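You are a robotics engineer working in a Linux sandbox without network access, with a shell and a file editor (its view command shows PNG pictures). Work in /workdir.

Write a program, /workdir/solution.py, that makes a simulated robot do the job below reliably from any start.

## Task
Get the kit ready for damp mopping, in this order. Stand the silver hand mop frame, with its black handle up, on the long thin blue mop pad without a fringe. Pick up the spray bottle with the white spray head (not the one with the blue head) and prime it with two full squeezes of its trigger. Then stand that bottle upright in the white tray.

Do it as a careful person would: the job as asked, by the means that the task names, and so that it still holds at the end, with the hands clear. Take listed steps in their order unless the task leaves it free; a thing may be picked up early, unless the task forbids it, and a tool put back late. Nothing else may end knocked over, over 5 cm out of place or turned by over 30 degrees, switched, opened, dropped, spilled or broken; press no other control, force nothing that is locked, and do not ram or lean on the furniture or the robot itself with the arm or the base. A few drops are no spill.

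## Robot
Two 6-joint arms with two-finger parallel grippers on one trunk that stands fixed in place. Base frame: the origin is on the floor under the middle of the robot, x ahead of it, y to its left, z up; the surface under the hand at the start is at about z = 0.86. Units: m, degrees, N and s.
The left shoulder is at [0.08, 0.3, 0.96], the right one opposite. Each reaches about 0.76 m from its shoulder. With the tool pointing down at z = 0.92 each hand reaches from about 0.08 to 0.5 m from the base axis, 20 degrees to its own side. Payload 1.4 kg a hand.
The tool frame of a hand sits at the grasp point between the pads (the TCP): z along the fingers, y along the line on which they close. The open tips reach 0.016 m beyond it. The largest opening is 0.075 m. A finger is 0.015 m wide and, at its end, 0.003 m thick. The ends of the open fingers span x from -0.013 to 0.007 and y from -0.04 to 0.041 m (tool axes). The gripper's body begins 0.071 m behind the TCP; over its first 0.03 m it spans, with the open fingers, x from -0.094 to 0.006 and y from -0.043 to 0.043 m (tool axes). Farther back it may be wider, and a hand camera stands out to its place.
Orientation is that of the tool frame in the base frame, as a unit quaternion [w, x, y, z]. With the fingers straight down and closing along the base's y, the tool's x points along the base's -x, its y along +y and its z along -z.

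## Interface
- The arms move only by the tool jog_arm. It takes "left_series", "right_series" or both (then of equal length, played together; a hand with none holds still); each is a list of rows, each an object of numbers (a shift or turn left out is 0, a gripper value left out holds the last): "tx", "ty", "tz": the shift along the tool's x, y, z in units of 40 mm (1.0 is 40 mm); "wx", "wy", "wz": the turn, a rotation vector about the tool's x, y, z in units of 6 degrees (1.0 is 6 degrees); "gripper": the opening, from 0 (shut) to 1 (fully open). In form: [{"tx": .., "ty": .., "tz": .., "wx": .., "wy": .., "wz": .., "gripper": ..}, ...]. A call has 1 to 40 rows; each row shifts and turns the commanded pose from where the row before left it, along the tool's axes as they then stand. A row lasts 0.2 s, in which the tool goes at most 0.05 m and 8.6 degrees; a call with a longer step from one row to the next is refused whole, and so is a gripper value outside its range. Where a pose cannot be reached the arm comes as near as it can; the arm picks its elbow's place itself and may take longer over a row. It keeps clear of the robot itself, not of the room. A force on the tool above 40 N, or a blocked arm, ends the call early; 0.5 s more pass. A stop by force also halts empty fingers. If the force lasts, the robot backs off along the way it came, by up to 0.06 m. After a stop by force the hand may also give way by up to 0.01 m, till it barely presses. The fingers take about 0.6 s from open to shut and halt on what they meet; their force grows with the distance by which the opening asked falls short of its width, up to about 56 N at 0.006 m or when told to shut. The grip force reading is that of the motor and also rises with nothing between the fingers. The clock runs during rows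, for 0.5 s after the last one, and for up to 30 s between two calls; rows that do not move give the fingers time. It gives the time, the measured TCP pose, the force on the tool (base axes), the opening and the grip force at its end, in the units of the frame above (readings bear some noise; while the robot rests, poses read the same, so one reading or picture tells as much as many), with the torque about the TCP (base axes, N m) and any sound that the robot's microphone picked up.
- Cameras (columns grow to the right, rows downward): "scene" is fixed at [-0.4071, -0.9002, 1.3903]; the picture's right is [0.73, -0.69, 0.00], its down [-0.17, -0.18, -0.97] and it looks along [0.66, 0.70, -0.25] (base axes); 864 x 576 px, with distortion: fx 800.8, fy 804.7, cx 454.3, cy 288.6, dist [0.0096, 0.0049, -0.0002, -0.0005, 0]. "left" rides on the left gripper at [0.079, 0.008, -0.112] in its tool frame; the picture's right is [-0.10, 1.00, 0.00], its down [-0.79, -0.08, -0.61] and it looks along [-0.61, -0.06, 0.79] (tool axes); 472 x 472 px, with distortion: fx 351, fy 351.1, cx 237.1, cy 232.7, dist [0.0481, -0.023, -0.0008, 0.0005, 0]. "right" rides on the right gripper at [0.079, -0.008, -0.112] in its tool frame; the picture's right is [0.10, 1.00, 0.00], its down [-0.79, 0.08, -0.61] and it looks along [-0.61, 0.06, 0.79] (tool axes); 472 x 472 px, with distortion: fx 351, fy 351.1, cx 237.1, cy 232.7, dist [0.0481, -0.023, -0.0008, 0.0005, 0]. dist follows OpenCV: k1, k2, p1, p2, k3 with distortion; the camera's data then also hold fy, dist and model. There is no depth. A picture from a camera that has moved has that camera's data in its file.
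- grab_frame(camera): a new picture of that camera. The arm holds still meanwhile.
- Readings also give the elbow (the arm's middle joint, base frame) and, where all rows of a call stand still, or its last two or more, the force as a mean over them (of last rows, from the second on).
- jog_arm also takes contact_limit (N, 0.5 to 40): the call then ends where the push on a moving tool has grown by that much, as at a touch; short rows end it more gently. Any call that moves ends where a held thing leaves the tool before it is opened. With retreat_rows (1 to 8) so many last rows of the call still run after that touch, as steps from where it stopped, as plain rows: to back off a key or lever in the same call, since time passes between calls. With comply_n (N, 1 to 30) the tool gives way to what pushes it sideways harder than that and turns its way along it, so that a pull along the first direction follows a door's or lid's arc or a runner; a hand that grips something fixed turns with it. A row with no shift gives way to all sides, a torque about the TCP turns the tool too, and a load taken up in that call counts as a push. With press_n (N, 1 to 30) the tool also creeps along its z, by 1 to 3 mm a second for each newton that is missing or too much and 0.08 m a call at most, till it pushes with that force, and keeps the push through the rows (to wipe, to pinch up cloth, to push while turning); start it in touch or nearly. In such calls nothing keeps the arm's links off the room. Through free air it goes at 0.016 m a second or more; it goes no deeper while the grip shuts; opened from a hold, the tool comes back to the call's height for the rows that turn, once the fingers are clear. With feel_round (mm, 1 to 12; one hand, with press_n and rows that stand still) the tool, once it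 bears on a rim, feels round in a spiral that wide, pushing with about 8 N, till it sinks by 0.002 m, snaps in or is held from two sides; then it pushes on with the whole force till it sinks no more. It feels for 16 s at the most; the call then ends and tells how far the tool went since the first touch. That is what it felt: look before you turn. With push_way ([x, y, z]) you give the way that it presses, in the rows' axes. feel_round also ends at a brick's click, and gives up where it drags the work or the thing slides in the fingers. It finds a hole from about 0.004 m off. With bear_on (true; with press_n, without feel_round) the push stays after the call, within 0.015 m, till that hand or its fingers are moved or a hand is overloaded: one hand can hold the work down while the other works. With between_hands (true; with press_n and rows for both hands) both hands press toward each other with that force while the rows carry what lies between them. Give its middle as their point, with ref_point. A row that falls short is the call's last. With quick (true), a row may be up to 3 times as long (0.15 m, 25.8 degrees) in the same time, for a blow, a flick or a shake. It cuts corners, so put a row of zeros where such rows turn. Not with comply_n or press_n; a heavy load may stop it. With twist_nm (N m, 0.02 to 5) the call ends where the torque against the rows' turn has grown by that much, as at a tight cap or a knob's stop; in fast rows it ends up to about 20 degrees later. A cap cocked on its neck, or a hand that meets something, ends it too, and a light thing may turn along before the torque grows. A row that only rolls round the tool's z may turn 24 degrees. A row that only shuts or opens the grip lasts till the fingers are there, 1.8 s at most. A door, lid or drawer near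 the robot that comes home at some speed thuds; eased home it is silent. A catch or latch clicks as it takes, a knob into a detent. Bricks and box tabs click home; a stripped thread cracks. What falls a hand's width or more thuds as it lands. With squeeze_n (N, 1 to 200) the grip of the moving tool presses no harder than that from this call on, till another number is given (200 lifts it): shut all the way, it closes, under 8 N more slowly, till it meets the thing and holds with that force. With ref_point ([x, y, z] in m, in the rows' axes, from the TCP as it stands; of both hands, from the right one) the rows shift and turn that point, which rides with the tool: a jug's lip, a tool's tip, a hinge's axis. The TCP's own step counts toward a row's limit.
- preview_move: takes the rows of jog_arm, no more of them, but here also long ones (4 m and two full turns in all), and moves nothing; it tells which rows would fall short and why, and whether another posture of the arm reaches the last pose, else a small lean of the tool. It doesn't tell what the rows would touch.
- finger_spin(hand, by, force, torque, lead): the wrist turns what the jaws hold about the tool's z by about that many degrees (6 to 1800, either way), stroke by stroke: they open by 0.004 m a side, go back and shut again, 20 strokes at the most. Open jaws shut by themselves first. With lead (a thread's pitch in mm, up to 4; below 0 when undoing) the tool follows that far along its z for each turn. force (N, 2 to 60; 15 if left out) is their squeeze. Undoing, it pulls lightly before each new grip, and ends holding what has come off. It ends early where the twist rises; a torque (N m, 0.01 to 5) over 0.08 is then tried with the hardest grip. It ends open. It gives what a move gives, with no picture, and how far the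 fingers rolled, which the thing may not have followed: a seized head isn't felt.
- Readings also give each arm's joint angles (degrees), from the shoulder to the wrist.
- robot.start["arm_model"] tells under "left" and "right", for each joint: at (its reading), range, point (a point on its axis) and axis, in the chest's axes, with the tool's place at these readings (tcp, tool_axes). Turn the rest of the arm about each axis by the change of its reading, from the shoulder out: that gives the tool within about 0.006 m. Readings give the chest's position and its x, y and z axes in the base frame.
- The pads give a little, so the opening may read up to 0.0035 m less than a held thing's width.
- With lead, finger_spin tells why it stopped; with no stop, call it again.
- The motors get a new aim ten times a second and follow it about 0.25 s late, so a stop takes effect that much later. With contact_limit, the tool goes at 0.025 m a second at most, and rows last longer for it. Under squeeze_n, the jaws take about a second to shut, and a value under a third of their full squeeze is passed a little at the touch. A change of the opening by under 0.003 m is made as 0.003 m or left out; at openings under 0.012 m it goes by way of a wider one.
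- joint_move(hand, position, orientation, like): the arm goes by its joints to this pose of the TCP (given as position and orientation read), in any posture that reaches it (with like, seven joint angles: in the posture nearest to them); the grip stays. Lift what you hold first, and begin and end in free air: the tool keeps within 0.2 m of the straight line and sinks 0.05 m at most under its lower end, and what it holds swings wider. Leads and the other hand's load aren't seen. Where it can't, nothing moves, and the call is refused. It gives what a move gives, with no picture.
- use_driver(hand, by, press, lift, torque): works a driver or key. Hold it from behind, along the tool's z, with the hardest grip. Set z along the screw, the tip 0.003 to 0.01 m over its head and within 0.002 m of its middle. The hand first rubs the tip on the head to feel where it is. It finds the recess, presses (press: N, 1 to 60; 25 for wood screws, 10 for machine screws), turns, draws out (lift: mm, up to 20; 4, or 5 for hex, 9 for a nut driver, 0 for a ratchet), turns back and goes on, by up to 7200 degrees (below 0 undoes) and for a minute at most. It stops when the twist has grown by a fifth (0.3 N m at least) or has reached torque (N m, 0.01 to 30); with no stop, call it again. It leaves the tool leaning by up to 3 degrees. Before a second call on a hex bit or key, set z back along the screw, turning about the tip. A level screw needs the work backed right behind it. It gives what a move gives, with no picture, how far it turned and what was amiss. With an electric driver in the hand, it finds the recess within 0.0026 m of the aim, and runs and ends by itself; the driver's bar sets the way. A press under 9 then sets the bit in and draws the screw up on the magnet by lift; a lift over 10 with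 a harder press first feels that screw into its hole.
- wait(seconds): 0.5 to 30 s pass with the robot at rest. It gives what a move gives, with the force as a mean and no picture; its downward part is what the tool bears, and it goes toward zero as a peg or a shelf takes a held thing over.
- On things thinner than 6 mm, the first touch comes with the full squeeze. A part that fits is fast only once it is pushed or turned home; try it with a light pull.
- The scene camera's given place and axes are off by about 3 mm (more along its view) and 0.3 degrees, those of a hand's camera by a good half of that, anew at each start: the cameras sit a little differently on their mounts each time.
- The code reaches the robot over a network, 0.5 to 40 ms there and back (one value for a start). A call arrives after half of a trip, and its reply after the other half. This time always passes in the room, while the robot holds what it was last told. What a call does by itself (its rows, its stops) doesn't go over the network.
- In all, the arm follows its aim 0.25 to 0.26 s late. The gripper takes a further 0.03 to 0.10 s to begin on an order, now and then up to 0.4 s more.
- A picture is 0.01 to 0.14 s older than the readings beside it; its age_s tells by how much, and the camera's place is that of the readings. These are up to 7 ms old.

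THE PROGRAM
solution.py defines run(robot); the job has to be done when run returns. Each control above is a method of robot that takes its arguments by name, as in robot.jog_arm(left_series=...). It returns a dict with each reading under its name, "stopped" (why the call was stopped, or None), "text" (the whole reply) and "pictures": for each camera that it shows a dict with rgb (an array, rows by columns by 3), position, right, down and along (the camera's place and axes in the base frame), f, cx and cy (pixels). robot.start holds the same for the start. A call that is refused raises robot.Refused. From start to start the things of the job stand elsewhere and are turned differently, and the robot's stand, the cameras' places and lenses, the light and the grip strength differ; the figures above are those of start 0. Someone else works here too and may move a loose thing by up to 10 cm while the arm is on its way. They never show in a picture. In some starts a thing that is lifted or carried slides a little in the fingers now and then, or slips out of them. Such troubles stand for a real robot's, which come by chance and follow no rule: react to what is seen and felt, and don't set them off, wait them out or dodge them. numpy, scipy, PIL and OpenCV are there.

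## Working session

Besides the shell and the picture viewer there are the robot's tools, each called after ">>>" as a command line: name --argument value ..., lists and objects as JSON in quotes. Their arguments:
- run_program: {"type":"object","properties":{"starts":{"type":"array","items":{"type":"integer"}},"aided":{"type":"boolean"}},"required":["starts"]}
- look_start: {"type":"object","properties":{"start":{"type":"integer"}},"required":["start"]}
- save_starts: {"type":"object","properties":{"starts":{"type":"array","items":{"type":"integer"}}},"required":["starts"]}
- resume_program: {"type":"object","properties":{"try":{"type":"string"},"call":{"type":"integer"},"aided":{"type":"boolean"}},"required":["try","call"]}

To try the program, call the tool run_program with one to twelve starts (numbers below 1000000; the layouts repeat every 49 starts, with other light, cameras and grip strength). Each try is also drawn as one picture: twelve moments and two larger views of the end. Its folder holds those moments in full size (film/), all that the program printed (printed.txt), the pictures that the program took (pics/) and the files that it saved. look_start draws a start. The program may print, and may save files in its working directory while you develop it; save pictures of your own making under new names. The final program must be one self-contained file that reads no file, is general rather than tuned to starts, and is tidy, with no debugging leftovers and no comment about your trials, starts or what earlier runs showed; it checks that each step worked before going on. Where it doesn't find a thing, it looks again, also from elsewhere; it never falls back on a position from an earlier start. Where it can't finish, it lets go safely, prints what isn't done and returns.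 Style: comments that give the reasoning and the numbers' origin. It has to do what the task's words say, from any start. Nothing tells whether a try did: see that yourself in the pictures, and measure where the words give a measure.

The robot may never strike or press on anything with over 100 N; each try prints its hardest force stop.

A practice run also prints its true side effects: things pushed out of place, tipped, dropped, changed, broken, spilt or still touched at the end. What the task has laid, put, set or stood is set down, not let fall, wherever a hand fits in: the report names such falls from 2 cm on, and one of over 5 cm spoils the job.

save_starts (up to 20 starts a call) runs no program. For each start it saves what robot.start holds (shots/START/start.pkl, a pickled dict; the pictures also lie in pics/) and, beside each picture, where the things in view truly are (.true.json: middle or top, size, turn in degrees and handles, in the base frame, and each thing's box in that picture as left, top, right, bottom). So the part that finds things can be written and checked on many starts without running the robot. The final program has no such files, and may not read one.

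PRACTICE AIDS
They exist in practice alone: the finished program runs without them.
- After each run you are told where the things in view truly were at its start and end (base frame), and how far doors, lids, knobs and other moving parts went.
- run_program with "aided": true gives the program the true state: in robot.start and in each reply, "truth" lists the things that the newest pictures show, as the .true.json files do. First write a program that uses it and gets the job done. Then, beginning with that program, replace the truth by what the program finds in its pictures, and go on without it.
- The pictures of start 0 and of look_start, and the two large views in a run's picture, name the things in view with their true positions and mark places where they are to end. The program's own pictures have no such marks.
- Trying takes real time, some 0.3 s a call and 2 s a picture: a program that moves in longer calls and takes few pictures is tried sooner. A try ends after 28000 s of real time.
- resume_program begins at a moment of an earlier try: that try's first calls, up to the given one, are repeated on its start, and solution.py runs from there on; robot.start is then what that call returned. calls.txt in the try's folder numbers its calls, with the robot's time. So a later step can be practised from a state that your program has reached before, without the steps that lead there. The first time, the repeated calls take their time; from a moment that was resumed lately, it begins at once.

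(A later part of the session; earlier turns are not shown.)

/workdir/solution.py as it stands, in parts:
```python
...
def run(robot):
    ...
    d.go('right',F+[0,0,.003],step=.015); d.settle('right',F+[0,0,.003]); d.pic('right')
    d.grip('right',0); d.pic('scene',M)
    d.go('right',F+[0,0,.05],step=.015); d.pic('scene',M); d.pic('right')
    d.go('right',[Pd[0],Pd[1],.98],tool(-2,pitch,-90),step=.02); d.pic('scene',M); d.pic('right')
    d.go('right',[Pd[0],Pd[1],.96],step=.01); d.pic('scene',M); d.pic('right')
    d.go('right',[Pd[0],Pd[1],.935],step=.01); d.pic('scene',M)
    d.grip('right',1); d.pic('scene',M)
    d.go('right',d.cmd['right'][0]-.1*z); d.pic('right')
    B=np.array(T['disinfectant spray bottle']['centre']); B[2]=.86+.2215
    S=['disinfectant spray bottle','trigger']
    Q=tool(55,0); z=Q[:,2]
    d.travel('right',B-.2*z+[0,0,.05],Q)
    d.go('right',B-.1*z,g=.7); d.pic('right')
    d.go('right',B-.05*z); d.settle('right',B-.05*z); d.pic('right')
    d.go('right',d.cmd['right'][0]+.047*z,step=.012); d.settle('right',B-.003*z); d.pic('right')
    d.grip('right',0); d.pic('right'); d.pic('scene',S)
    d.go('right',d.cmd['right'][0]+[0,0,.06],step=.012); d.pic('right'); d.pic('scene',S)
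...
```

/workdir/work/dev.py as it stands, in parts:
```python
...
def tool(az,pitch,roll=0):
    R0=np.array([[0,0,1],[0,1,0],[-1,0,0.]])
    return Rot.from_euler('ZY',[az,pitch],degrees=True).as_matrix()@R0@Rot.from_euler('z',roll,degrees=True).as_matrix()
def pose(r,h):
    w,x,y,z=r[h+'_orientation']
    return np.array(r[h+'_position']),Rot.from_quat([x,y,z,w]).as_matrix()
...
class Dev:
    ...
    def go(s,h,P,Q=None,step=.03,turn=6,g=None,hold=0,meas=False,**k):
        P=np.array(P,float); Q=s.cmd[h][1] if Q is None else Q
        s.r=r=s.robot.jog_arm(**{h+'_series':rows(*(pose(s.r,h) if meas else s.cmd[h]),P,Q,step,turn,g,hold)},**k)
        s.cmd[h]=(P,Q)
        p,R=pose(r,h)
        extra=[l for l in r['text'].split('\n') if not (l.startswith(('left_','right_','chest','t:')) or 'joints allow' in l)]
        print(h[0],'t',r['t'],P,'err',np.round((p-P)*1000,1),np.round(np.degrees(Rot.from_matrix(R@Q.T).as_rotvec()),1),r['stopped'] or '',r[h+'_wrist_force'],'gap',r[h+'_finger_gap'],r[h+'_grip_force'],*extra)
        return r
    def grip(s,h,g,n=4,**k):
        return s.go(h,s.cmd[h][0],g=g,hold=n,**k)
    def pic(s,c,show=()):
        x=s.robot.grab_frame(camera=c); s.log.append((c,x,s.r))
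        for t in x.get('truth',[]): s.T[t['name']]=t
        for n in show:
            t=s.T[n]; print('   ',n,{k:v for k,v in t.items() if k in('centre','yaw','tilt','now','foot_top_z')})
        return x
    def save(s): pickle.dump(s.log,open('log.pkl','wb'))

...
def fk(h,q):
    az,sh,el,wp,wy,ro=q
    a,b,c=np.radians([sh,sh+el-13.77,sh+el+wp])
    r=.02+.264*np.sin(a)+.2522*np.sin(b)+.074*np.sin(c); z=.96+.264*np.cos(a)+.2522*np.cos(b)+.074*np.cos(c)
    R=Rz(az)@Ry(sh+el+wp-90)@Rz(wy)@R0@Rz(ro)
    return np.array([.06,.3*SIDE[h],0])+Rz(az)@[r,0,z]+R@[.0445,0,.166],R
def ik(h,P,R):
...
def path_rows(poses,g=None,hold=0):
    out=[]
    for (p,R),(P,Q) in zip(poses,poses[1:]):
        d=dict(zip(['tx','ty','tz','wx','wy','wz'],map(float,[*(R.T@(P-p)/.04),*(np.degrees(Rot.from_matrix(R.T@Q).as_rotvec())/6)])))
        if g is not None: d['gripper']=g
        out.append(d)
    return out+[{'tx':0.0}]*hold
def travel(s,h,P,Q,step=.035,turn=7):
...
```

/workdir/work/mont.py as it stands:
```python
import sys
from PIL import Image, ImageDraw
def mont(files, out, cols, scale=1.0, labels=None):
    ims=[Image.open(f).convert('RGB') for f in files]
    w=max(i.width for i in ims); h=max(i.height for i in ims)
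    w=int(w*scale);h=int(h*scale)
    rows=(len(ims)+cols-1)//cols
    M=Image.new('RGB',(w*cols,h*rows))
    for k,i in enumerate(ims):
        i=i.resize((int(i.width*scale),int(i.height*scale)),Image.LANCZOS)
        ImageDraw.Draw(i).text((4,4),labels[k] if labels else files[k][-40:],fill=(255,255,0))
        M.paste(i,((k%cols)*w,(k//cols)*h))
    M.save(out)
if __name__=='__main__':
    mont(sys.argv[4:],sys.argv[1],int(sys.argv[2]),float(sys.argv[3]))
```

```bash
cd /workdir; grep -v trigger runs/006_start25/printed.txt | head -62 | tail -57 | cut -c1-200 | sed 's/disinfectant spray //'; ls runs/006_start25/pics/*right.png | tr '\n' ' '; python3 work/mont.py work/m1.png 5 0.8 $(ls runs/006_start25/pics/*right.png | tail -n +2)
```

```text
r T 10.4 [ 0.376 -0.26   1.007] err [ 0.2 -0.5  0.7] [ 0.4  0.3 -0. ]  [4.2, 1.5, 3.1]
r t 11.3 [ 0.414 -0.26   0.961] err [-2.   1.3  4.7] [ 0.3 -0.5 -0.1]  [-0.2, 0.4, 3.1] gap 0.0749 0.1
r t 12.5 [ 0.44  -0.26   0.933] err [-2.  -0.6  2.5] [ 0.1 -0.2 -0.2]  [-1.1, 1.4, 1.3] gap 0.0749 0.0
r t 13.2 [ 0.442 -0.26   0.931] err [-2.1 -0.7  2.4] [ 0.1 -0.2 -0.2]  [-2.7, -0.1, 1.2] gap 0.0749 0.0
r t 15.1 [ 0.442 -0.26   0.931] err [-2.  -0.7  0.7] [-0.4  0.1  0.3]  [0.1, 1.1, 0.5] gap 0.0216 59.7
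    hand mop frame {'centre': [0.44, -0.26, 0.902], 'yaw': -90.0, 'tilt': 0, 'foot_top_z': [0.86, 0.945]}
r t 16.5 [ 0.44 -0.26  0.98] err [-16.1  -2.1 -25.9] [-0.9  5.6  0.6]  [-3.2, -0.3, -7.8] gap 0.0216 59.8
    hand mop frame {'centre': [0.421, -0.262, 0.923], 'yaw': -90.0, 'tilt': 6, 'foot_top_z': [0.876, 0.97]}
r t 18.6 [ 0.6  -0.26  0.98] err [-15.5   2.7 -25.8] [0.3 5.2 0.3]  [-9.9, -2.4, -7.5] gap 0.0216 60.2
    hand mop frame {'centre': [0.582, -0.257, 0.923], 'yaw': -92.0, 'tilt': 5, 'foot_top_z': [0.874, 0.973]}
r t 19.8 [ 0.6  -0.26  0.96] err [-12.1   2.6 -14.5] [-0.1  4.   0.3]  [0.5, -0.3, -1.8] gap 0.0216 60.1
    hand mop frame {'centre': [0.586, -0.258, 0.915], 'yaw': -92.0, 'tilt': 4, 'foot_top_z': [0.869, 0.961]}
r t 21.0 [ 0.6   -0.26   0.935] err [-3.   1.8  6.2] [-0.2  0.1 -0.1]  [1.1, 0.9, 2.9] gap 0.0216 59.8
    hand mop frame {'centre': [0.598, -0.259, 0.912], 'yaw': -93.0, 'tilt': 0, 'foot_top_z': [0.869, 0.954]}
r t 24.0 [ 0.6   -0.26   0.935] err [-3.2  3.1  6.2] [-0.3  0.1  0.2]  [0.0, -0.7, -0.3] gap 0.0749 0.1
    hand mop frame {'centre': [0.598, -0.259, 0.912], 'yaw': -93.0, 'tilt': 0, 'foot_top_z': [0.87, 0.954]}
r t 25.3 [ 0.536 -0.26   1.012] err [ 4.8 -0.6 -1.7] [-0.  -0.1  0.4]  [3.7, 0.5, 0.7] gap 0.0749 0.1
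r T 29.3 [ 0.435 -0.104  1.131] err [ 1.7 -0.9 -3.6] [-0.5  0.1 -0.2]  [2.9, 2.2, 2.1]
r t 30.6 [ 0.493 -0.022  1.081] err [-5.2 -3.3 -3.8] [-0.2  0.5  0. ]  [-8.6, -2.6, -1.7] gap 0.053 0.1
r t 31.6 [0.521 0.019 1.081] err [-4.5 -2.7  1.2] [ 0.3 -0.5  0.2]  [-5.8, -3.4, -1.4] gap 0.053 0.0
r t 32.3 [0.525 0.021 1.081] err [-3.2 -2.3  1.9] [ 0.3 -0.5  0.2]  [-3.7, -2.3, -0.8] gap 0.053 0.0
r t 33.6 [0.552 0.06  1.081] err [ 0.1 -5.   0.8] [ 0.3 -0.3 -0.2]  [-5.6, -4.3, -1.3] gap 0.053 0.1
r t 34.3 [0.549 0.062 1.081] err [ 1.9 -4.8  1.1] [ 0.3 -0.4 -0.6]  [2.3, 0.1, 0.3] gap 0.053 0.8
r t 35.1 [0.547 0.062 1.08 ] err [ 3.8 -4.8  1.3] [ 0.3 -0.4 -0.7]  [2.8, 0.7, 0.8] gap 0.053 0.2
r t 35.8 [0.545 0.062 1.08 ] err [ 5.2 -4.3 -0. ] [ 0.3 -0.1 -0.8]  [3.3, 0.0, 0.6] gap 0.053 0.4
r t 37.5 [0.545 0.062 1.08 ] err [ 2.8 -1.7 -0.8] [ 0.5  0.4 -0.3]  [1.3, 1.0, 0.6] gap 0.0322 60.0
    bottle {'centre': [0.548, 0.063, 0.977], 'yaw': -91.0, 'tilt': 3, 'foot_top_z': [0.859, 1.095]}
r t 39.3 [0.545 0.062 1.14 ] err [  2.7  -2.1 -55.9] [-3.8  6.8 -0.4]  [-0.4, -0.5, -9.5] gap 0.0322 60.2
    bottle {'centre': [0.537, 0.056, 0.979], 'yaw': -91.0, 'tilt': 9, 'foot_top_z': [0.857, 1.102]}
r t 43.6 [ 0.47  -0.02   1.131] err [ -0.5  -1.7 -44.8] [-6.4  5.5  1.2]  [-1.9, -2.9, -8.2] gap 0.0322 59.8
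    bottle {'centre': [0.467, -0.037, 0.981], 'yaw': -165.0, 'tilt': 10, 'foot_top_z': [0.858, 1.105]}
r t 45.0 [ 0.47  -0.02   1.101] err [ -0.7  -1.7 -18.6] [-3.7  2.8  0.2]  [-0.9, 0.5, -1.2] gap 0.0322 59.6
    bottle {'centre': [0.471, -0.033, 0.978], 'yaw': -166.0, 'tilt': 6, 'foot_top_z': [0.858, 1.099]}
r t 46.2 [ 0.47  -0.02   1.079] err [-2.3 -5.1  1.3] [-1.4  0.7 -0.9]  [-0.7, -0.3, 2.2] gap 0.0322 59.1
    bottle {'centre': [0.472, -0.033, 0.977], 'yaw': -167.0, 'tilt': 3, 'foot_top_z': [0.859, 1.095]}
r t 48.8 [ 0.47  -0.02   1.079] err [-2.4 -6.3  0.7] [-1.6  0.9 -1.2]  [-1.0, 0.7, 0.5] gap 0.0523 0.0
    bottle {'centre': [0.471, -0.037, 0.976], 'yaw': -167.0, 'tilt': 2, 'foot_top_z': [0.859, 1.093]}
r t 49.9 [0.395 0.007 1.081] err [ 1.7  0.1 -4. ] [-0.4  0.2  0.2]  [1.1, 2.7, 1.1] gap 0.0523 0.0
r T 53.7 [ 0.35 -0.25  1.13] err [ 2.2 -1.6  2.9] [-0.2 -0.4 -0.3]  [2.4, 1.3, 0.7] heard: thud
l T 58.0 [ 0.339 -0.043  1.147] err [-1.9  2.3 -2.2] [ 0.7  0.6 -0.5]  [-0.6, 6.7, -3.9]
l t 59.1 [ 0.398 -0.04   1.136] err [0.  1.9 3.6] [-0.5 -0.3  0.3]  [-0.2, -2.4, 2.0] gap 0.0749 0.0
l t 59.9 [ 0.398 -0.041  1.133] err [0.1 2.5 5.7] [-0.7 -0.4  0.3]  [-0.4, 0.3, 0.8] gap 0.0749 0.0
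l t 60.6 [ 0.398 -0.042  1.131] err [-0.8  2.5  5.5] [-0.6 -0.4  0.2]  [-0.8, -1.0, 3.1] gap 0.0749 0.2
l t 62.3 [ 0.467 -0.038  1.119] err [-3.   2.7  0.2] [-0.   0.1  0.3]  [-5.0, 5.7, -2.2] gap 0.0749 0.0
l t 63.0 [ 0.469 -0.039  1.123] err [-2.3  1.9  2.6] [-0.7 -0.4  0.3]  [-2.0, 2.9, -2.1] gap 0.0749 0.0
l t 63.8 [ 0.469 -0.038  1.122] err [-2.3  1.2  3.8] [-0.6 -0.4  0.4]  [-1.8, 2.7, -1.0] gap 0.0749 0.0
l t 64.5 [ 0.469 -0.037  1.12 ] err [-1.6  1.   5. ] [-0.8 -0.4  0.2]  [-1.5, 0.9, 0.6] gap 0.0749 0.1
l t 66.4 [ 0.469 -0.037  1.12 ] err [-1.6  0.6  4.6] [-0.6 -0.3  0.1]  [-0.8, 0.0, 0.3] gap 0.0 40.6
    bottle {'centre': [0.423, -0.219, 0.901], 'yaw': 8.0, 'tilt': 90, 'foot_top_z': [0.847, 0.954]}
l t 68.2 [ 0.469 -0.037  1.18 ] err [-0.8  1.4  2.7] [-0.7 -0.3  0.2]  [-3.8, 5.9, -3.7] gap 0.0 40.9
    bottle {'centre': [0.423, -0.219, 0.901], 'yaw': 8.0, 'tilt': 90, 'foot_top_z': [0.847, 0.954]}
l t 69.4 [ 0.469 -0.037  1.18 ] err [ 1.1 -2.2 -2.2] [-0.   0.3  0.4]  [0.1, -1.0, 0.2] gap 0.0 40.5
    bottle {'centre': [0.423, -0.219, 0.901], 'yaw': 8.0, 'tilt': 90, 'foot_top_z': [0.847, 0.954]}
Traceback (most recent call last):
runs/006_start25/pics/000_right.png runs/006_start25/pics/008_right.png runs/006_start25/pics/010_right.png runs/006_start25/pics/014_right.png runs/006_start25/pics/019_right.png runs/006_start25/pics/022_right.png runs/006_start25/pics/025_right.png runs/006_start25/pics/031_right.png runs/006_start25/pics/035_right.png runs/006_start25/pics/038_right.png runs/006_start25/pics/044_right.png runs/006_start25/pics/046_right.png runs/006_start25/pics/049_right.png runs/006_start25/pics/052_right.png runs/006_start25/pics/061_right.png 
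```

View /workdir/work/m1.png

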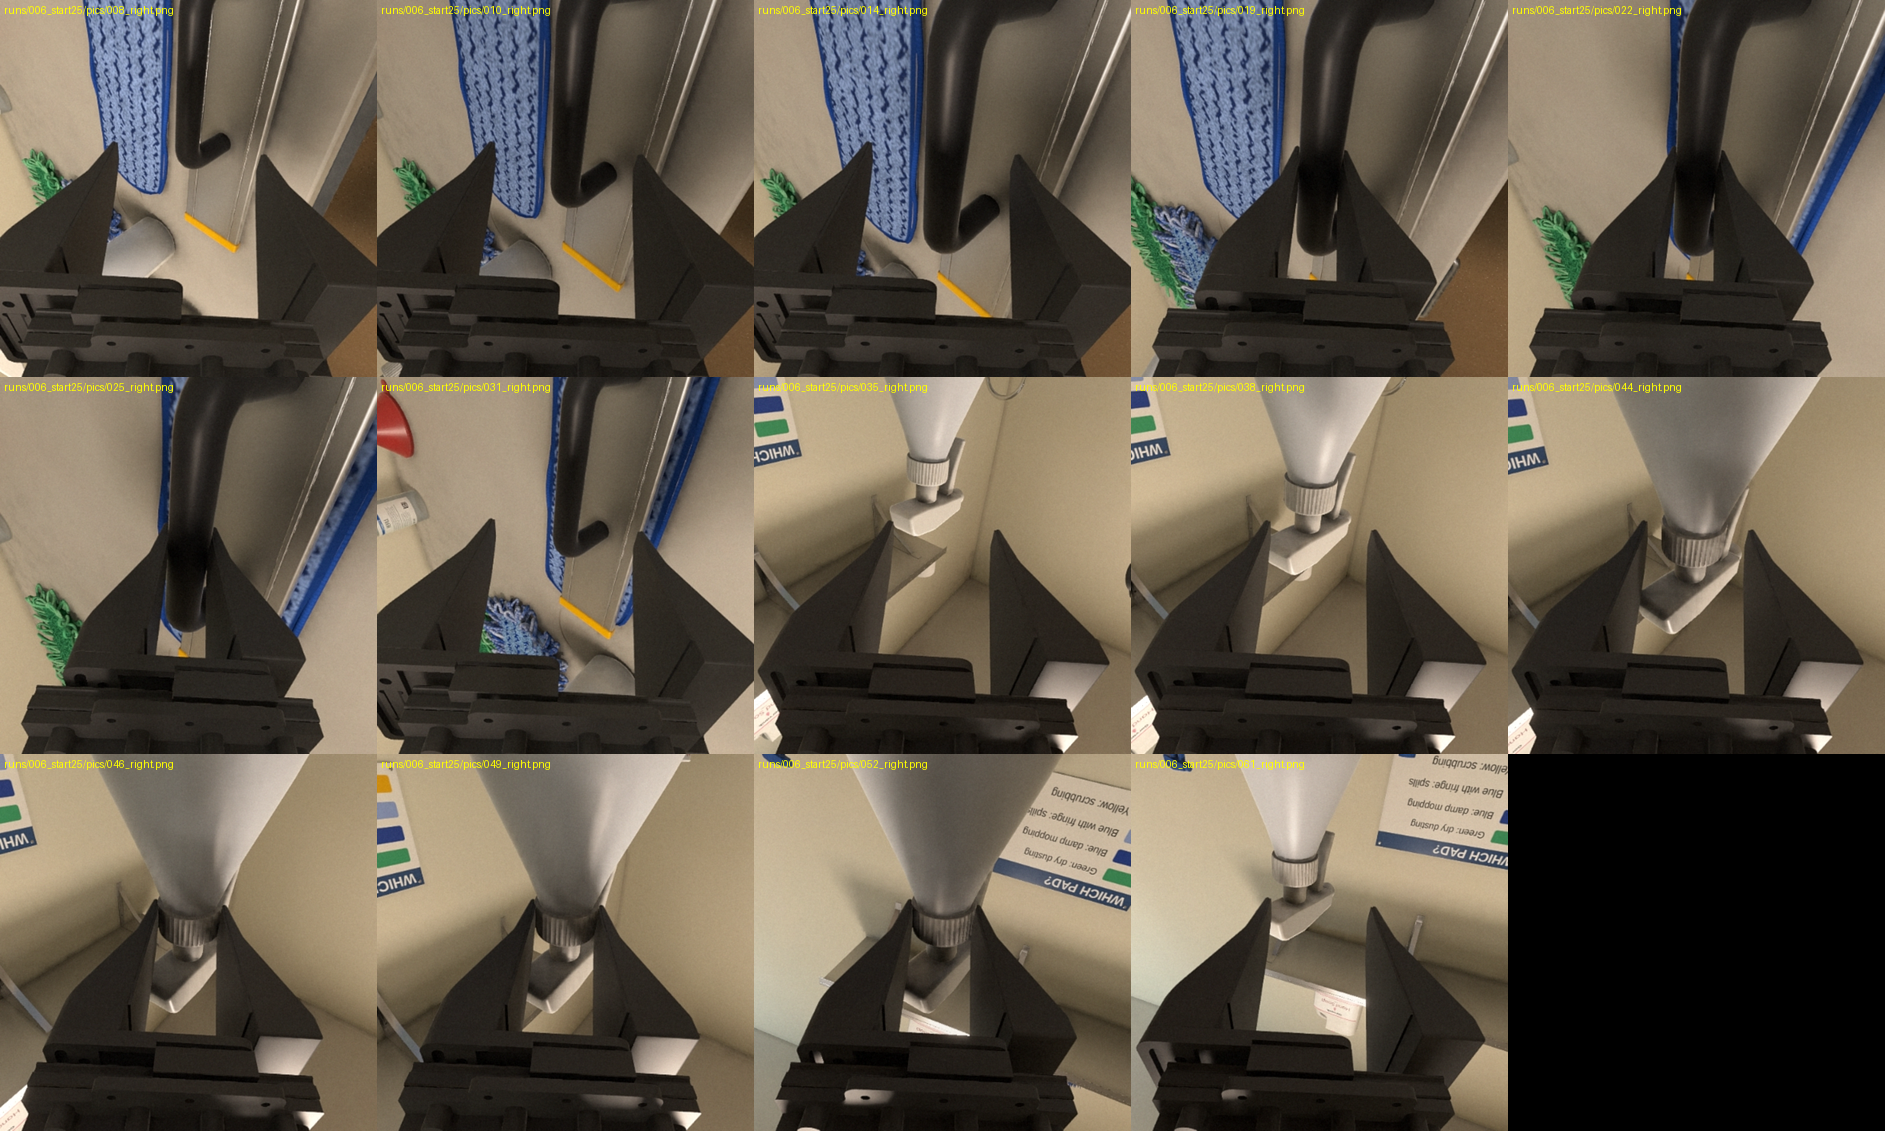

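```bash
cd /workdir; cat > solution.py <<'E'
import sys; sys.path.insert(0,'/workdir/work')
from dev import *
def run(robot):
    d=Dev(robot); T=d.T; data=[]
    def servo(h,P,Q,n=4,gain=.9):
        qd=ik(h,P,Q)
        for i in range(n):
            q=ik(h,*pose(d.r,h)); qc=ik(h,*d.cmd[h])
            d.go(h,*fk(h,qc+gain*(qd-q)),step=.015,turn=3,hold=1)
            q=ik(h,*pose(d.r,h)); qc=ik(h,*d.cmd[h]); print('      dq',np.round(qc-q,1),'miss',np.round((pose(d.r,h)[0]-P)*1000,1)); data.append((h,q,qc,d.r))
    def shift(h,P,Q):
        q=ik(h,*pose(d.r,h)); qc=ik(h,*d.cmd[h])
        d.go(h,*fk(h,qc+ik(h,P,Q)-q),step=.015,turn=4,hold=1)
    for h,s in(('left',1),('right',-1)):
        p,R=d.cmd[h]; d.go(h,p+[-.0,0,.035]); d.go(h,p+[-.0,0,.13],tool(0,65))
    d.travel('left',[.3,.38,1.1],tool(0,60))
    B=np.array(T['disinfectant spray bottle']['centre']); B[2]=.86+.2215
    S=['disinfectant spray bottle']
    Q=tool(55,0); z=Q[:,2]
    d.travel('right',B-.2*z+[0,0,.05],Q)
    d.go('right',B-.05*z,g=.75); servo('right',B-.05*z,Q,2)
    shift('right',B-.003*z,Q)
    d.grip('right',0); d.pic('scene',S)
    servo('right',B+[0,0,.04],Q,5); d.pic('scene',S)
    St=np.array([.47,-.02,B[2]]); Q=tool(-20,0)
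    shift('right',St+[0,0,.04],Q); servo('right',St+[0,0,.04],Q,2); d.pic('scene',S)
    shift('right',St+[0,0,.005],Q); d.pic('scene',S)
    d.go('right',St+[0,0,.0],Q,step=.006,turn=1.5); d.pic('scene',S)
    d.grip('right',.75); d.pic('scene',S)
    d.go('right',St-.12*Q[:,2]); d.go('right',St-.12*Q[:,2]+[-.03,-.15,.03],tool(0,10))
    d.travel('right',[.35,-.25,1.13],tool(40,10),)
    S=['disinfectant spray bottle','trigger']
    B=np.array(T['disinfectant spray bottle']['centre']); B[2]=.86+.264; az=T['disinfectant spray bottle']['yaw']+180
    Q=tool(az-10,10); z=Q[:,2]
    d.travel('left',B-.15*z,Q); d.pic('left')
    d.go('left',B-.07*z); servo('left',B-.07*z,Q,2); d.pic('left')
    shift('left',B,Q); d.pic('left')
    d.grip('left',0); d.pic('left'); d.pic('scene',S)
    servo('left',B+[0,0,.04],Q,4); d.pic('left'); d.pic('scene',S)
    Q=tool(-15,10); shift('left',B+[0,0,.04],Q); servo('left',B+[0,0,.04],Q,2); d.pic('left'); d.pic('scene',S)
    pickle.dump(data,open('data.pkl','wb'))
    t=T['disinfectant spray bottle']; az=t['yaw']+180; tr=np.array(T['trigger']['pivot']); n=tool(az,0)[:,2]
    C=tr-.016*n+[0,0,-.034]
    Q=tool(az+90,0); z=Q[:,2]
    d.travel('right',C-.14*z,Q); d.grip('right',1,n=1); d.pic('right')
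    d.go('right',C-.05*z); servo('right',C-.05*z,Q,2); d.pic('right')
    shift('right',C,Q); d.pic('right'); d.pic('left'); d.pic('scene',S)
    for g in (.8,.7,.6,.5,0,.8,1):
        d.grip('right',g,n=2); print(d.r['left_wrist_force']); d.pic('right',S)
    d.save()
E
```

```text
(no output)
```

>>> run_program --starts '[25]' --aided true

```text
start 25: the program crashed; ended at 64 s after 53 calls; force stops 0; side effects: spray disinfectant tipped; spray disinfectant/cap is still touched; picture: runs/007_start25/film.png
truly, at the start (base frame, m): hand mop frame middle [0.44, -0.26, 0.902], turned -90.0 degrees; damp mop pad middle [0.6, -0.26, 0.865], its own corners [[0.539, -0.061, 0.865], [0.526, -0.454, 0.865], [0.661, -0.459, 0.865], [0.674, -0.066, 0.865]], 100% lying open; disinfectant spray bottle middle [0.55, 0.06, 0.975], turned -90.0 degrees; trigger middle [0.55, 0.097, 1.094], turned to -0.0 degrees (shut 0.0, open 20.0); soaking tray middle [0.476, 0.389, 0.895], turned -167.0 degrees; high absorbency mop pad middle [0.75, 0.32, 0.871], its own corners [[0.673, 0.517, 0.871], [0.687, 0.118, 0.871], [0.827, 0.123, 0.871], [0.813, 0.522, 0.871]], 100% lying open; glove drawer middle [0.54, -0.507, 0.719], slid to 0.0 (shut 0.0, open 0.4); spray head middle [0.55, 0.071, 1.011], turned -90.0 degrees
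truly, at the end (base frame, m): hand mop frame middle [0.439, -0.264, 0.902], turned -90.0 degrees; damp mop pad middle [0.6, -0.26, 0.865], its own corners [[0.539, -0.061, 0.865], [0.526, -0.454, 0.865], [0.661, -0.459, 0.865], [0.674, -0.066, 0.865]], 100% lying open; disinfectant spray bottle middle [0.314, -0.165, 0.895], turned 107.0 degrees; trigger middle [0.215, -0.236, 0.868], turned to -0.0 degrees (shut 0.0, open 20.0); soaking tray middle [0.476, 0.389, 0.895], turned -167.0 degrees; spray head middle [0.284, -0.186, 0.887], turned 107.0 degrees
truly, parts that move: trigger turns from 0 (shut) to 20 (open) degrees: -0 at the start, -0 to -0 on the way, -0 at the end; glove drawer slides from 0 (shut) to 400 (open) mm: 0 at the start, 0 to 0 on the way, 0 at the end
.0749 0.2 stops so far: 1
l t 55.8 [ 0.469 -0.036  1.124] err [ 2.5  1.9 -0.3] [ 0.4 -0.2  0.5]  [-2.8, 2.8, -1.7] gap 0.0 42.5 stops so far: 1
    disinfectant spray bottle {'centre': [0.314, -0.165, 0.895], 'yaw': 107.0, 'tilt': 104, 'foot_top_z': [0.824, 0.967]}
    trigger {'centre': [0.215, -0.236, 0.868], 'now': -0.0}
l t 57.2 [ 0.472 -0.031  1.16 ] err [ 2.1  1.8 -0.3] [ 0.  -0.5  0.3]  [-3.5, 2.3, -1.5] gap 0.0 42.8 stops so far: 1
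      dq [-0.3  0.2 -0.8  1.5 -0.1 -0.6] miss [-0.6 -0.9 -4. ]
l t 58.1 [ 0.473 -0.03   1.164] err [2.6 3.  1.9] [-0.1 -0.6  0.2]  [-2.9, 2.8, -2.9] gap 0.0 41.9 stops so far: 1
      dq [-0.4  0.3 -0.7  1.3  0.1 -0.8] miss [0.4 1.1 1.8]
l t 59.0 [ 0.472 -0.031  1.162] err [3.  4.  3.5] [-0.3 -0.6  0.2]  [-1.5, 1.9, 0.4] gap 0.0 42.3 stops so far: 1
      dq [-0.5  0.5 -0.6  1.3  0.2 -0.7] miss [0.4 1.1 1.8]
l t 60.0 [ 0.472 -0.032  1.161] err [3.  4.2 3.3] [-0.2 -0.6  0.1]  [-1.7, 2.8, -2.1] gap 0.0 42.1 stops so far: 1
      dq [-0.6  0.6 -0.7  1.3  0.3 -0.7] miss [ 0.   0.4 -0. ]
    disinfectant spray bottle {'centre': [0.314, -0.165, 0.895], 'yaw': 107.0, 'tilt': 104, 'foot_top_z': [0.824, 0.967]}
    trigger {'centre': [0.215, -0.236, 0.868], 'now': -0.0}
l t 61.7 [ 0.472 -0.032  1.16 ] err [ 5.6 -0.6 -5.5] [0.8 0.4 0.6]  [3.2, -4.3, 2.6] gap 0.0 42.3 stops so far: 1
l t 62.6 [ 0.47  -0.028  1.168] err [ 5.9  0.1 -5.3] [0.7 0.5 0.6]  [3.4, -4.4, 1.6] gap 0.0 42.1 stops so far: 1
      dq [-0.4 -1.3  1.  -0.5 -0.1 -0.1] miss [ 0.5  0.3 -0.8]
l t 63.6 [ 0.469 -0.028  1.169] err [ 5.8  0.3 -6.2] [0.6 0.3 0.5]  [2.2, -2.7, 1.3] gap 0.0 42.4 stops so far: 1
      dq [-0.5 -1.1  0.3  0.2 -0.  -0.2] miss [ 0.   0.2 -1. ]
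    disinfectant spray bottle {'centre': [0.314, -0.165, 0.895], 'yaw': 107.0, 'tilt': 104, 'foot_top_z': [0.824, 0.967]}
    trigger {'centre': [0.215, -0.236, 0.868], 'now': -0.0}
Traceback (most recent call last):
  File "solution.py", line 45, in run
    d.travel('right',C-.14*z,Q); d.grip('right',1,n=1); d.pic('right')
    ~~~~~~~~^^^^^^^^^^^^^^^^^^^
  File "/workdir/work/dev.py", line 76, in travel
    assert margin(h,P,Q)>0,(h,P,q1)
           ^^^^^^^^^^^^^^^
AssertionError: ('right', array([ 0.052, -0.262,  0.828]), array([-176.502,   51.509,  139.083, -280.592,  -13.502,  180.   ]))
```

```bash
cd /workdir; grep -v trigger runs/007_start25/printed.txt | head -46 | tail -41 | cut -c1-230 | sed 's/disinfectant spray //'; python3 work/mont.py work/m1.png 3 0.6 $(ls runs/007_start25/pics/*scene.png | tail -n +2 | head -6)
```

```text
r T 10.8 [ 0.435 -0.104  1.131] err [ 1.4 -1.4 -0.2] [-0.4  0.4 -0.5]  [2.2, -0.5, 0.6]
r t 12.5 [0.521 0.019 1.081] err [-5.7 -2.5 -2. ] [-0.4  0.2  0.2]  [-6.4, -4.0, -0.3] gap 0.0559 0.1
r t 13.4 [0.526 0.021 1.083] err [-3.3 -0.8  0.8] [-0.1 -0.1  0.4]  [-2.2, -1.0, 0.8] gap 0.0559 0.1
      dq [ 0.   0.6 -0.7 -0.  -0.4  0.2] miss [1.8 1.5 2.5]
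r t 14.3 [0.525 0.02  1.081] err [-1.1 -0.1  2.6] [ 0.  -0.4  0.1]  [1.0, -0.2, 0.5] gap 0.0559 0.1
      dq [-0.   0.4 -0.1 -0.  -0.   0.2] miss [2.4 0.9 2.1]
r t 15.9 [0.549 0.058 1.079] err [-1.6 -4.8  2. ] [ 0.  -0.3 -0.2]  [-4.7, -4.2, -1.1] gap 0.0559 0.2
r t 17.6 [0.549 0.058 1.079] err [-1.5 -3.6  1.3] [ 0.1  0.3 -0. ]  [-2.8, -3.0, -1.0] gap 0.0312 59.8
    bottle {'centre': [0.549, 0.062, 0.976], 'yaw': -92.0, 'tilt': 2, 'foot_top_z': [0.86, 1.093]}
r t 18.9 [0.552 0.063 1.116] err [  0.8  -4.7 -32.2] [-2.5  4.2 -0.5]  [-4.4, -2.8, -5.1] gap 0.0312 60.0
      dq [ 0.4 -1.  -1.5 -2.4  0.1  0.1] miss [  2.3  -1.5 -37.6]
r t 20.3 [0.548 0.064 1.15 ] err [  3.9  -4.3 -64.3] [-5.   7.8 -0.9]  [-0.1, -1.3, -7.7] gap 0.0312 59.1
      dq [ 0.4 -2.6 -2.5 -4.5  0.5  0.5] miss [  1.6  -0.7 -35.7]
r t 21.6 [0.543 0.062 1.182] err [  6.6  -1.9 -95.2] [-7.5 11.9 -0.7]  [0.3, -0.4, -10.5] gap 0.0312 60.0
      dq [ 0.3 -4.  -3.3 -7.   0.4  0.6] miss [ -0.6   0.3 -34.3]
r t 23.4 [0.538 0.059 1.213] err [   5.6   -1.9 -128.6] [-11.   18.1  -0.7] stopped in row 4 (right hand): the arm was blocked; the commanded pose is now the measured one [-0.2, -0.1, -0.5] gap 0.0312 60.1 stops so far: 1 stopped 
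      dq [  0.3  -4.3  -4.1 -13.1   0.4   0.7] miss [ -6.2  -2.9 -36.6]
r t 24.7 [0.534 0.056 1.247] err [  12.3    2.4 -161.5] [-13.7  23.4  -0.7]  [-5.7, -4.3, -4.1] gap 0.0309 59.0 stops so far: 1
      dq [  0.3  -5.3  -5.  -17.    0.4   0.4] miss [ -3.5  -1.4 -36. ]
    bottle {'centre': [0.536, 0.062, 0.979], 'yaw': -91.0, 'tilt': 7, 'foot_top_z': [0.857, 1.101]}
r t 29.5 [ 0.462 -0.027  1.234] err [  15.2    5.3 -123.4] [-17.4  21.4   1.1]  [-1.6, -0.9, -5.6] gap 0.0309 59.1 stops so far: 1
r t 30.6 [ 0.441 -0.045  1.23 ] err [  19.9    9.7 -120.6] [-18.   21.7  -0.1]  [2.7, 3.8, -7.2] gap 0.0309 59.4 stops so far: 1
      dq [  2.   -3.7   1.5 -52.4   0.2 -28.2] miss [ -9.4 -15.  -12.2]
r t 31.7 [ 0.439 -0.046  1.241] err [  21.8    8.3 -110.3] [-16.4  20.5  -1.8]  [2.7, 3.1, -6.9] gap 0.0309 59.5 stops so far: 1
      dq [  2.   -1.6  -2.2 -44.    3.3 -23.2] miss [ -9.4 -18.1   8.8]
    bottle {'centre': [0.477, -0.042, 1.025], 'yaw': -170.0, 'tilt': 2, 'foot_top_z': [0.908, 1.143]}
r t 33.1 [ 0.453 -0.021  1.207] err [   8.7   -3.5 -112.4] [-16.3  20.6  -3. ]  [-0.4, 0.3, -5.2] gap 0.0309 59.3 stops so far: 1
    bottle {'centre': [0.476, -0.031, 0.989], 'yaw': -168.0, 'tilt': 1, 'foot_top_z': [0.873, 1.105]}
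r t 38.0 [ 0.47  -0.02   1.081] err [-9.8 -8.2 11.7] [ 4.3  3.1 -1.6]  [2.1, -0.8, 14.9] gap 0.0307 57.8 stops so far: 1
    bottle {'centre': [0.475, -0.032, 0.989], 'yaw': -166.0, 'tilt': 2, 'foot_top_z': [0.873, 1.105]}
r t 39.8 [ 0.47  -0.02   1.081] err [-10.2  -3.9 -29.5] [ 0.6  7.5 -0.7]  [3.0, 2.8, 7.1] gap 0.0564 3.6 stops so far: 1
    bottle {'centre': [0.475, -0.028, 0.988], 'yaw': -166.0, 'tilt': 0, 'foot_top_z': [0.873, 1.103]}
r t 41.1 [0.357 0.021 1.081] err [-17.5   3.8 -55.3] [-2.9 12.6  0.7]  [3.1, -4.8, -3.6] gap 0.0567 5.6 stops so far: 1
r t 42.9 [ 0.327 -0.129  1.111] err [ -8.2  -3.4 -19.7] [-8.2 14.1 -0.8]  [1.2, 2.1, 0.6] gap 0.0559 0.1 heard: thud stops so far: 1
r T 44.8 [ 0.35 -0.25  1.13] err [ -4.5  -4.6 -13.2] [-8.7 14.7 -0.9]  [-0.5, 3.6, -5.7] stops so far: 1
l T 49.1 [ 0.328 -0.038  1.15 ] err [ 3.5  6.  -3.8] [ 0.9  0.3 -0.3]  [0.8, 6.9, -4.2] stops so far: 1
l t 50.3 [ 0.406 -0.033  1.136] err [2.4 5.9 2.3] [ 0.3 -0.5  0.4]  [-3.1, 6.5, -3.4] gap 0.0749 0.1 stops so far: 1
l t 51.2 [ 0.404 -0.038  1.134] err [ 4.7  7.4 -0.3] [ 1.  -0.4  0.7]  [-1.0, 4.3, -3.8] gap 0.0749 0.1 stops so far: 1
      dq [-0.8  0.5 -1.2  1.5 -0.2 -1.7] miss [ 2.5  2.1 -2.5]
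l t 52.1 [ 0.402 -0.04   1.136] err [ 5.9  7.  -0.6] [ 0.9 -0.3  0.8]  [0.0, 2.0, -1.3] gap 0.0749 0.0 stops so far: 1
      dq [-1.   0.3 -0.9  1.5 -0.1 -1.7] miss [ 1.4 -0.1 -0.6]
```

View /workdir/work/m1.png

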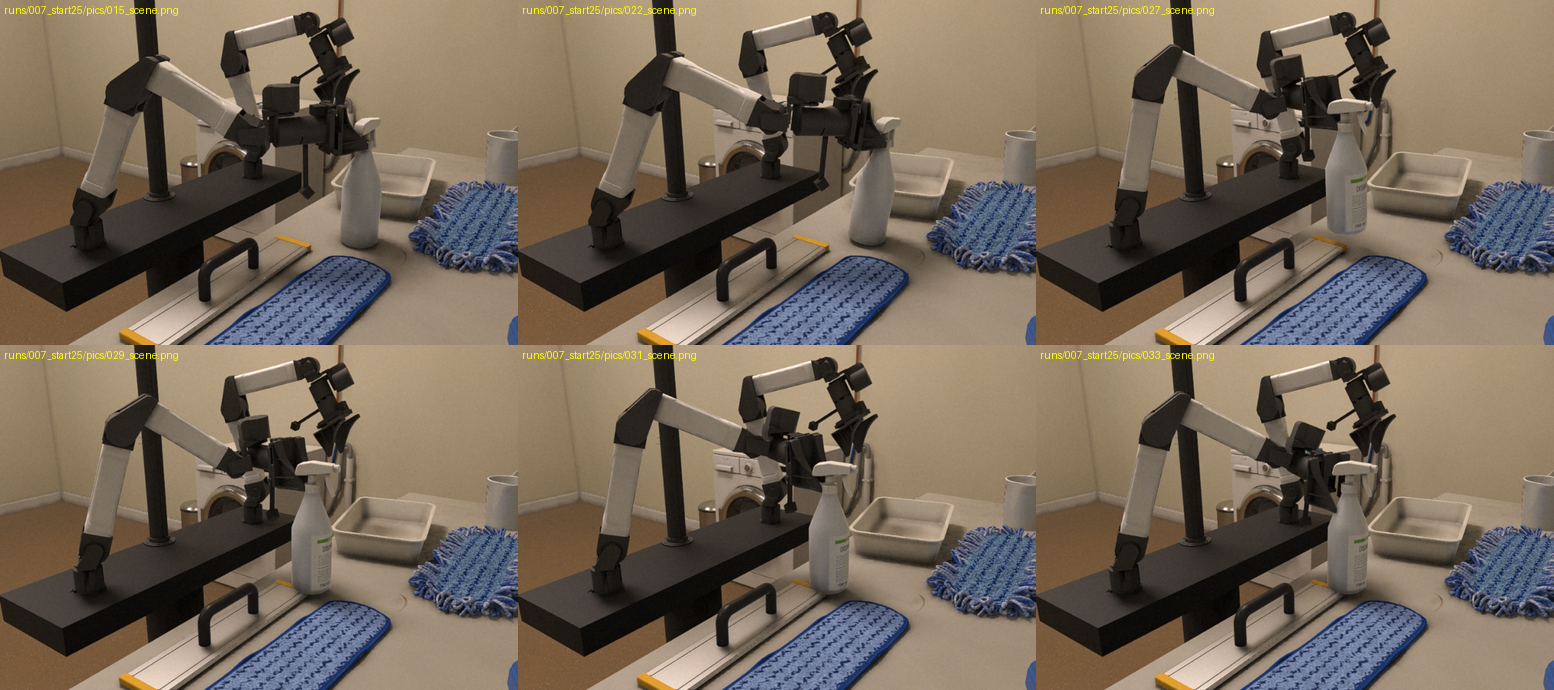

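```bash
cd /workdir; cat > work/arm.py <<'E'
from dev import *
K=np.array([80,80,80,10,10,10.])
def lever(h,q):
    return np.array([(fk(h,q+d)[0][2]-fk(h,q-d)[0][2])/np.radians(1.0) for d in np.eye(6)*.5])
def sag(h,q,W): return np.degrees(W*lever(h,q)/K)
def ang(A,B): return np.degrees(Rot.from_matrix(A.T@B).magnitude())
class Arm:
    def __init__(s,d,h):
        s.d=d; s.h=h; s.cmd=pose(d.r,h); s.P,s.Q=s.cmd; s.load=0; s.trim=np.zeros(3); s.data=[]
    def aim(s,P,Q,W,trim):
        if W==0: return P+trim,Q
        q=ik(s.h,P,Q); p,R=fk(s.h,q+sag(s.h,q,W)); return p+trim,R
    def move(s,P=None,Q=None,load=None,joint=False,speed=.12,g=None,hold=0,trim=None,tag='',**k):
        h=s.h; P=s.P if P is None else np.array(P,float); Q=s.Q if Q is None else Q; W=s.load if load is None else load
        trim=(np.zeros(3) if joint else s.trim) if trim is None else trim
        q0,q1=ik(h,s.P,s.Q),ik(h,P,Q); rv=Rot.from_matrix(s.Q.T@Q).as_rotvec()
        def at(u):
            p,R=fk(h,q0+(q1-q0)*u) if joint else (s.P+(P-s.P)*u,s.Q@Rot.from_rotvec(rv*u).as_matrix())
            return s.aim(p,R,s.load+(W-s.load)*u,s.trim+(trim-s.trim)*u)
        for n in range(1,39):
            u=np.arange(1,n+1)/n; poses=[s.cmd]+[at(v) for v in u*u*(3-2*u)]
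            if all(np.linalg.norm(b[0]-a[0])<speed*.2 and ang(a[1],b[1])<min(8,speed*50) for a,b in zip(poses,poses[1:])): break
        s.d.r=r=s.d.robot.jog_arm(**{h+'_series':path_rows(poses,g,hold)},**k)
        s.cmd=poses[-1]; s.P,s.Q,s.load,s.trim=P,Q,W,trim
        p,R=pose(r,h); lead=s.cmd[0]-p
        if r['stopped']: s.cmd=(p,R)
        extra=[l for l in r['text'].split('\n') if not (l.startswith(('left_','right_','chest','t:','stops')) or 'joints allow' in l)]
        print(h[0],r['t'],tag,P,'W',W,'miss',np.round((p-P)*1000,1),np.round(np.degrees(Rot.from_matrix(R@Q.T).as_rotvec()),1),'lead %.0f'%(lead[2]*1000),r['stopped'] or '',r[h+'_wrist_force'],r[h+'_finger_gap'],*extra)
        s.data.append((tag,W,ik(h,p,R),ik(h,*s.cmd),r))
    def settle(s,n=2,tol=.002):
        for i in range(n):
            e=s.P-pose(s.d.r,s.h)[0]
            if np.linalg.norm(e)<tol: break
            s.move(trim=s.trim+.8*e,tag='settle')
E
cat > solution.py <<'E'
import sys; sys.path.insert(0,'/workdir/work')
from arm import *
def run(robot):
    d=Dev(robot); T=d.T; L,R=Arm(d,'left'),Arm(d,'right'); U=np.array([0,0,1.])
    for a in (L,R):
        a.move(a.P+.035*U); a.move(a.P+.1*U,tool(0,65))
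    L.move([.3,.38,1.1],tool(0,60),joint=True,speed=.2)
    F=np.array(T['hand mop frame']['handles'][0])+.003*U; yaw=(T['hand mop frame']['yaw'])%180-90
    Pd=np.array(T['damp mop pad']['centre']); Pd[2]=.943
    pitch=50; Q=tool(yaw,pitch,-90); z=Q[:,2]; M=['hand mop frame']
    R.move(F-.1*z,Q,joint=True,speed=.2)
    R.move(F,speed=.08); R.settle()
    R.move(g=0,hold=4); R.move(load=5); d.pic('scene',M)
    R.move(F+.05*U,speed=.08,tag='air'); d.pic('scene',M)
    R.move(F+.04*U,speed=.08,tag='air')
    R.move(Pd+.05*U,tool(-2,pitch,-90),tag='air'); d.pic('scene',M)
    R.move(Pd+.03*U,tag='air'); R.settle(); d.pic('scene',M)
    R.move(Pd,speed=.04); R.move(load=0,trim=np.zeros(3),speed=.06); d.pic('scene',M)
    R.move(g=1,hold=2); R.move(R.P-.12*z); d.pic('scene',M+['damp mop pad'])
    B=np.array(T['disinfectant spray bottle']['centre']); B[2]=.86+.2215
    S=['disinfectant spray bottle']
    Q=tool(60,0); z=Q[:,2]
    R.move(B-.2*z+.05*U,Q,joint=True,speed=.2)
    R.move(B-.05*z,g=.75); R.settle()
    R.move(B-.003*z,speed=.05)
    R.move(g=0,hold=4); d.pic('scene',S)
    R.move(B+.04*U,load=7,speed=.08,tag='air'); d.pic('scene',S)
    R.move(B+.06*U,tag='air'); R.move(B+.05*U,tag='air');d.pic('scene',S)
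    St=np.array([.47,-.02,B[2]]); Q=tool(-20,0)
    R.move(St+.05*U,tool(20,0),tag='air'); d.pic('scene',S)
    R.move(St+.05*U,Q,tag='air'); d.pic('scene',S)
    R.move(St+.025*U,tag='air'); R.settle(); d.pic('scene',S)
    R.move(St,speed=.04);  d.pic('scene',S); R.move(load=0,trim=np.zeros(3),speed=.06); d.pic('scene',S)
    R.move(g=.75,hold=2); d.pic('scene',S)
    R.move(St-.12*Q[:,2]); R.move(R.P+[-.03,-.15,.03],tool(0,10))
    R.move([.35,-.25,1.13],tool(40,10),joint=True)
    S=['disinfectant spray bottle','trigger']
    B=np.array(T['disinfectant spray bottle']['centre']); B[2]=.86+.264; az=T['disinfectant spray bottle']['yaw']+180
    Q=tool(az-10,25); z=Q[:,2]
    L.move(B-.15*z,Q,joint=True,speed=.2); d.pic('left')
    L.move(B-.07*z); L.settle(); d.pic('left')
    L.move(B,speed=.05); d.pic('left')
    L.move(g=0,hold=4); d.pic('left'); d.pic('scene',S)
    L.move(B+.04*U,load=7,speed=.08,tag='air'); d.pic('left'); d.pic('scene',S)
    L.move(B+.06*U,tag='air')
    L.move(B+.04*U,tool(-15,25),tag='air'); d.pic('left'); d.pic('scene',S)
    pickle.dump((L.data,R.data),open('data.pkl','wb'))
    t=T['disinfectant spray bottle']; az=t['yaw']+180; tr=np.array(T['trigger']['pivot']); n=tool(az,0)[:,2]
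    C=tr-.016*n-.034*U
    Q=tool(az+90,0); z=Q[:,2]
    R.move(C-.14*z,Q,joint=True,g=1); d.pic('right')
    R.move(C-.05*z); R.settle(); d.pic('right')
    R.move(C,speed=.05); d.pic('right'); d.pic('left'); d.pic('scene',S)
    for g in (.8,.7,.6,.5,0,.8,1):
        R.move(g=g,hold=2); print(d.r['left_wrist_force'],d.r['right_grip_force']); d.pic('right',S)
    d.save()
E
```

```text
(no output)
```

>>> run_program --starts '[25]' --aided true

```text
start 25: the program crashed; ended at 53 s after 41 calls; force stops 0; side effects: spray disinfectant/cap is still touched; picture: runs/008_start25/film.png
truly, at the start (base frame, m): hand mop frame middle [0.44, -0.26, 0.902], turned -90.0 degrees; damp mop pad middle [0.6, -0.26, 0.865], its own corners [[0.539, -0.061, 0.865], [0.526, -0.454, 0.865], [0.661, -0.459, 0.865], [0.674, -0.066, 0.865]], 100% lying open; disinfectant spray bottle middle [0.55, 0.06, 0.975], turned -90.0 degrees; trigger middle [0.55, 0.097, 1.094], turned to -0.0 degrees (shut 0.0, open 20.0); soaking tray middle [0.476, 0.389, 0.895], turned -167.0 degrees; high absorbency mop pad middle [0.75, 0.32, 0.871], its own corners [[0.673, 0.517, 0.871], [0.687, 0.118, 0.871], [0.827, 0.123, 0.871], [0.813, 0.522, 0.871]], 100% lying open; glove drawer middle [0.54, -0.507, 0.719], slid to 0.0 (shut 0.0, open 0.4); spray head middle [0.55, 0.071, 1.011], turned -90.0 degrees
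truly, at the end (base frame, m): hand mop frame middle [0.598, -0.262, 0.912], turned -92.0 degrees; damp mop pad middle [0.598, -0.262, 0.865], its own corners [[0.538, -0.062, 0.865], [0.523, -0.456, 0.865], [0.658, -0.461, 0.865], [0.673, -0.068, 0.865]], 100% lying open; disinfectant spray bottle middle [0.463, -0.025, 0.98], turned -129.0 degrees; trigger middle [0.502, 0.017, 1.09], turned to -0.0 degrees (shut 0.0, open 20.0); soaking tray middle [0.476, 0.389, 0.895], turned -167.0 degrees; spray head middle [0.475, -0.013, 1.013], turned -129.0 degrees
truly, parts that move: trigger turns from 0 (shut) to 20 (open) degrees: -0 at the start, -0 to -0 on the way, -0 at the end; glove drawer slides from 0 (shut) to 400 (open) mm: 0 at the start, 0 to 0 on the way, 0 at the end
 [1.6, 0.5, -0.7] 0.0749
r 39.6  [0.525 0.017 1.081] W 0 miss [-2.2 -2.8 -2.6] [-0.5  0.2  0.3] lead 3  [-8.4, -3.6, -0.4] 0.0559
r 40.3 settle [0.525 0.017 1.081] W 0 miss [-1.1  0.   3. ] [-0.2 -0.5  0.4] lead -1  [-4.0, -2.7, -0.2] 0.0559
r 41.0 settle [0.525 0.017 1.081] W 0 miss [0.3 0.3 0.4] [-0.3 -0.3  0.3] lead -1  [-5.2, -3.6, 0.4] 0.0559
r 43.1  [0.549 0.057 1.081] W 0 miss [ 0.8 -3.3  0.4] [-0.2 -0.2 -0.1] lead -1  [-4.5, -3.2, -2.0] 0.0559
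r 44.8  [0.549 0.057 1.081] W 0 miss [ 0.1 -1.9 -1.5] [ 0.1  0.6 -0.2] lead 1  [-3.8, -3.0, 0.8] 0.0317
    disinfectant spray bottle {'centre': [0.549, 0.063, 0.976], 'yaw': -90.0, 'tilt': 2, 'foot_top_z': [0.859, 1.093]}
r 47.8 air [0.55  0.06  1.121] W 7 miss [  3.4  -0.9 -17.3] [-1.   1.9 -0.6] lead 98  [-3.6, -1.6, -8.5] 0.0317
    disinfectant spray bottle {'centre': [0.551, 0.065, 0.996], 'yaw': -91.0, 'tilt': 3, 'foot_top_z': [0.878, 1.114]}
r 48.7 air [0.55  0.06  1.141] W 7 miss [  4.1   2.4 -16.5] [-0.9  1.7 -0.2] lead 98  [-8.6, -4.7, -12.9] 0.0317
r 49.4 air [0.55  0.06  1.131] W 7 miss [ 4.1  2.8 -7.4] [-0.7  1.4 -0.2] lead 89  [5.6, 3.4, -2.6] 0.0317
    disinfectant spray bottle {'centre': [0.552, 0.07, 1.016], 'yaw': -90.0, 'tilt': 3, 'foot_top_z': [0.899, 1.134]}
r 52.7 air [ 0.47  -0.02   1.131] W 7 miss [ -0.7   0.  -47.5] [-5.7  7.1  0.4] lead 124 stopped in row 11 (right hand): the arm was blocked; the commanded pose is now the measured one [-0.2, -0.6, -1.9] 0.0317 stopped in row 11 (right hand): the arm was blocked; the commanded pose is now the measured one
    disinfectant spray bottle {'centre': [0.463, -0.025, 0.98], 'yaw': -129.0, 'tilt': 10, 'foot_top_z': [0.858, 1.102]}
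Traceback (most recent call last):
  File "solution.py", line 31, in run
    R.move(St+.05*U,Q,tag='air'); d.pic('scene',S)
    ~~~~~~^^^^^^^^^^^^^^^^^^^^^^
  File "/workdir/work/arm.py", line 23, in move
    s.d.r=r=s.d.robot.jog_arm(**{h+'_series':path_rows(poses,g,hold)},**k)
            ~~~~~~~~~~~~~~~~~^^^^^^^^^^^^^^^^^^^^^^^^^^^^^^^^^^^^^^^^^^^^^
Refused: row 1 steps farther than a row can; nothing moved
```

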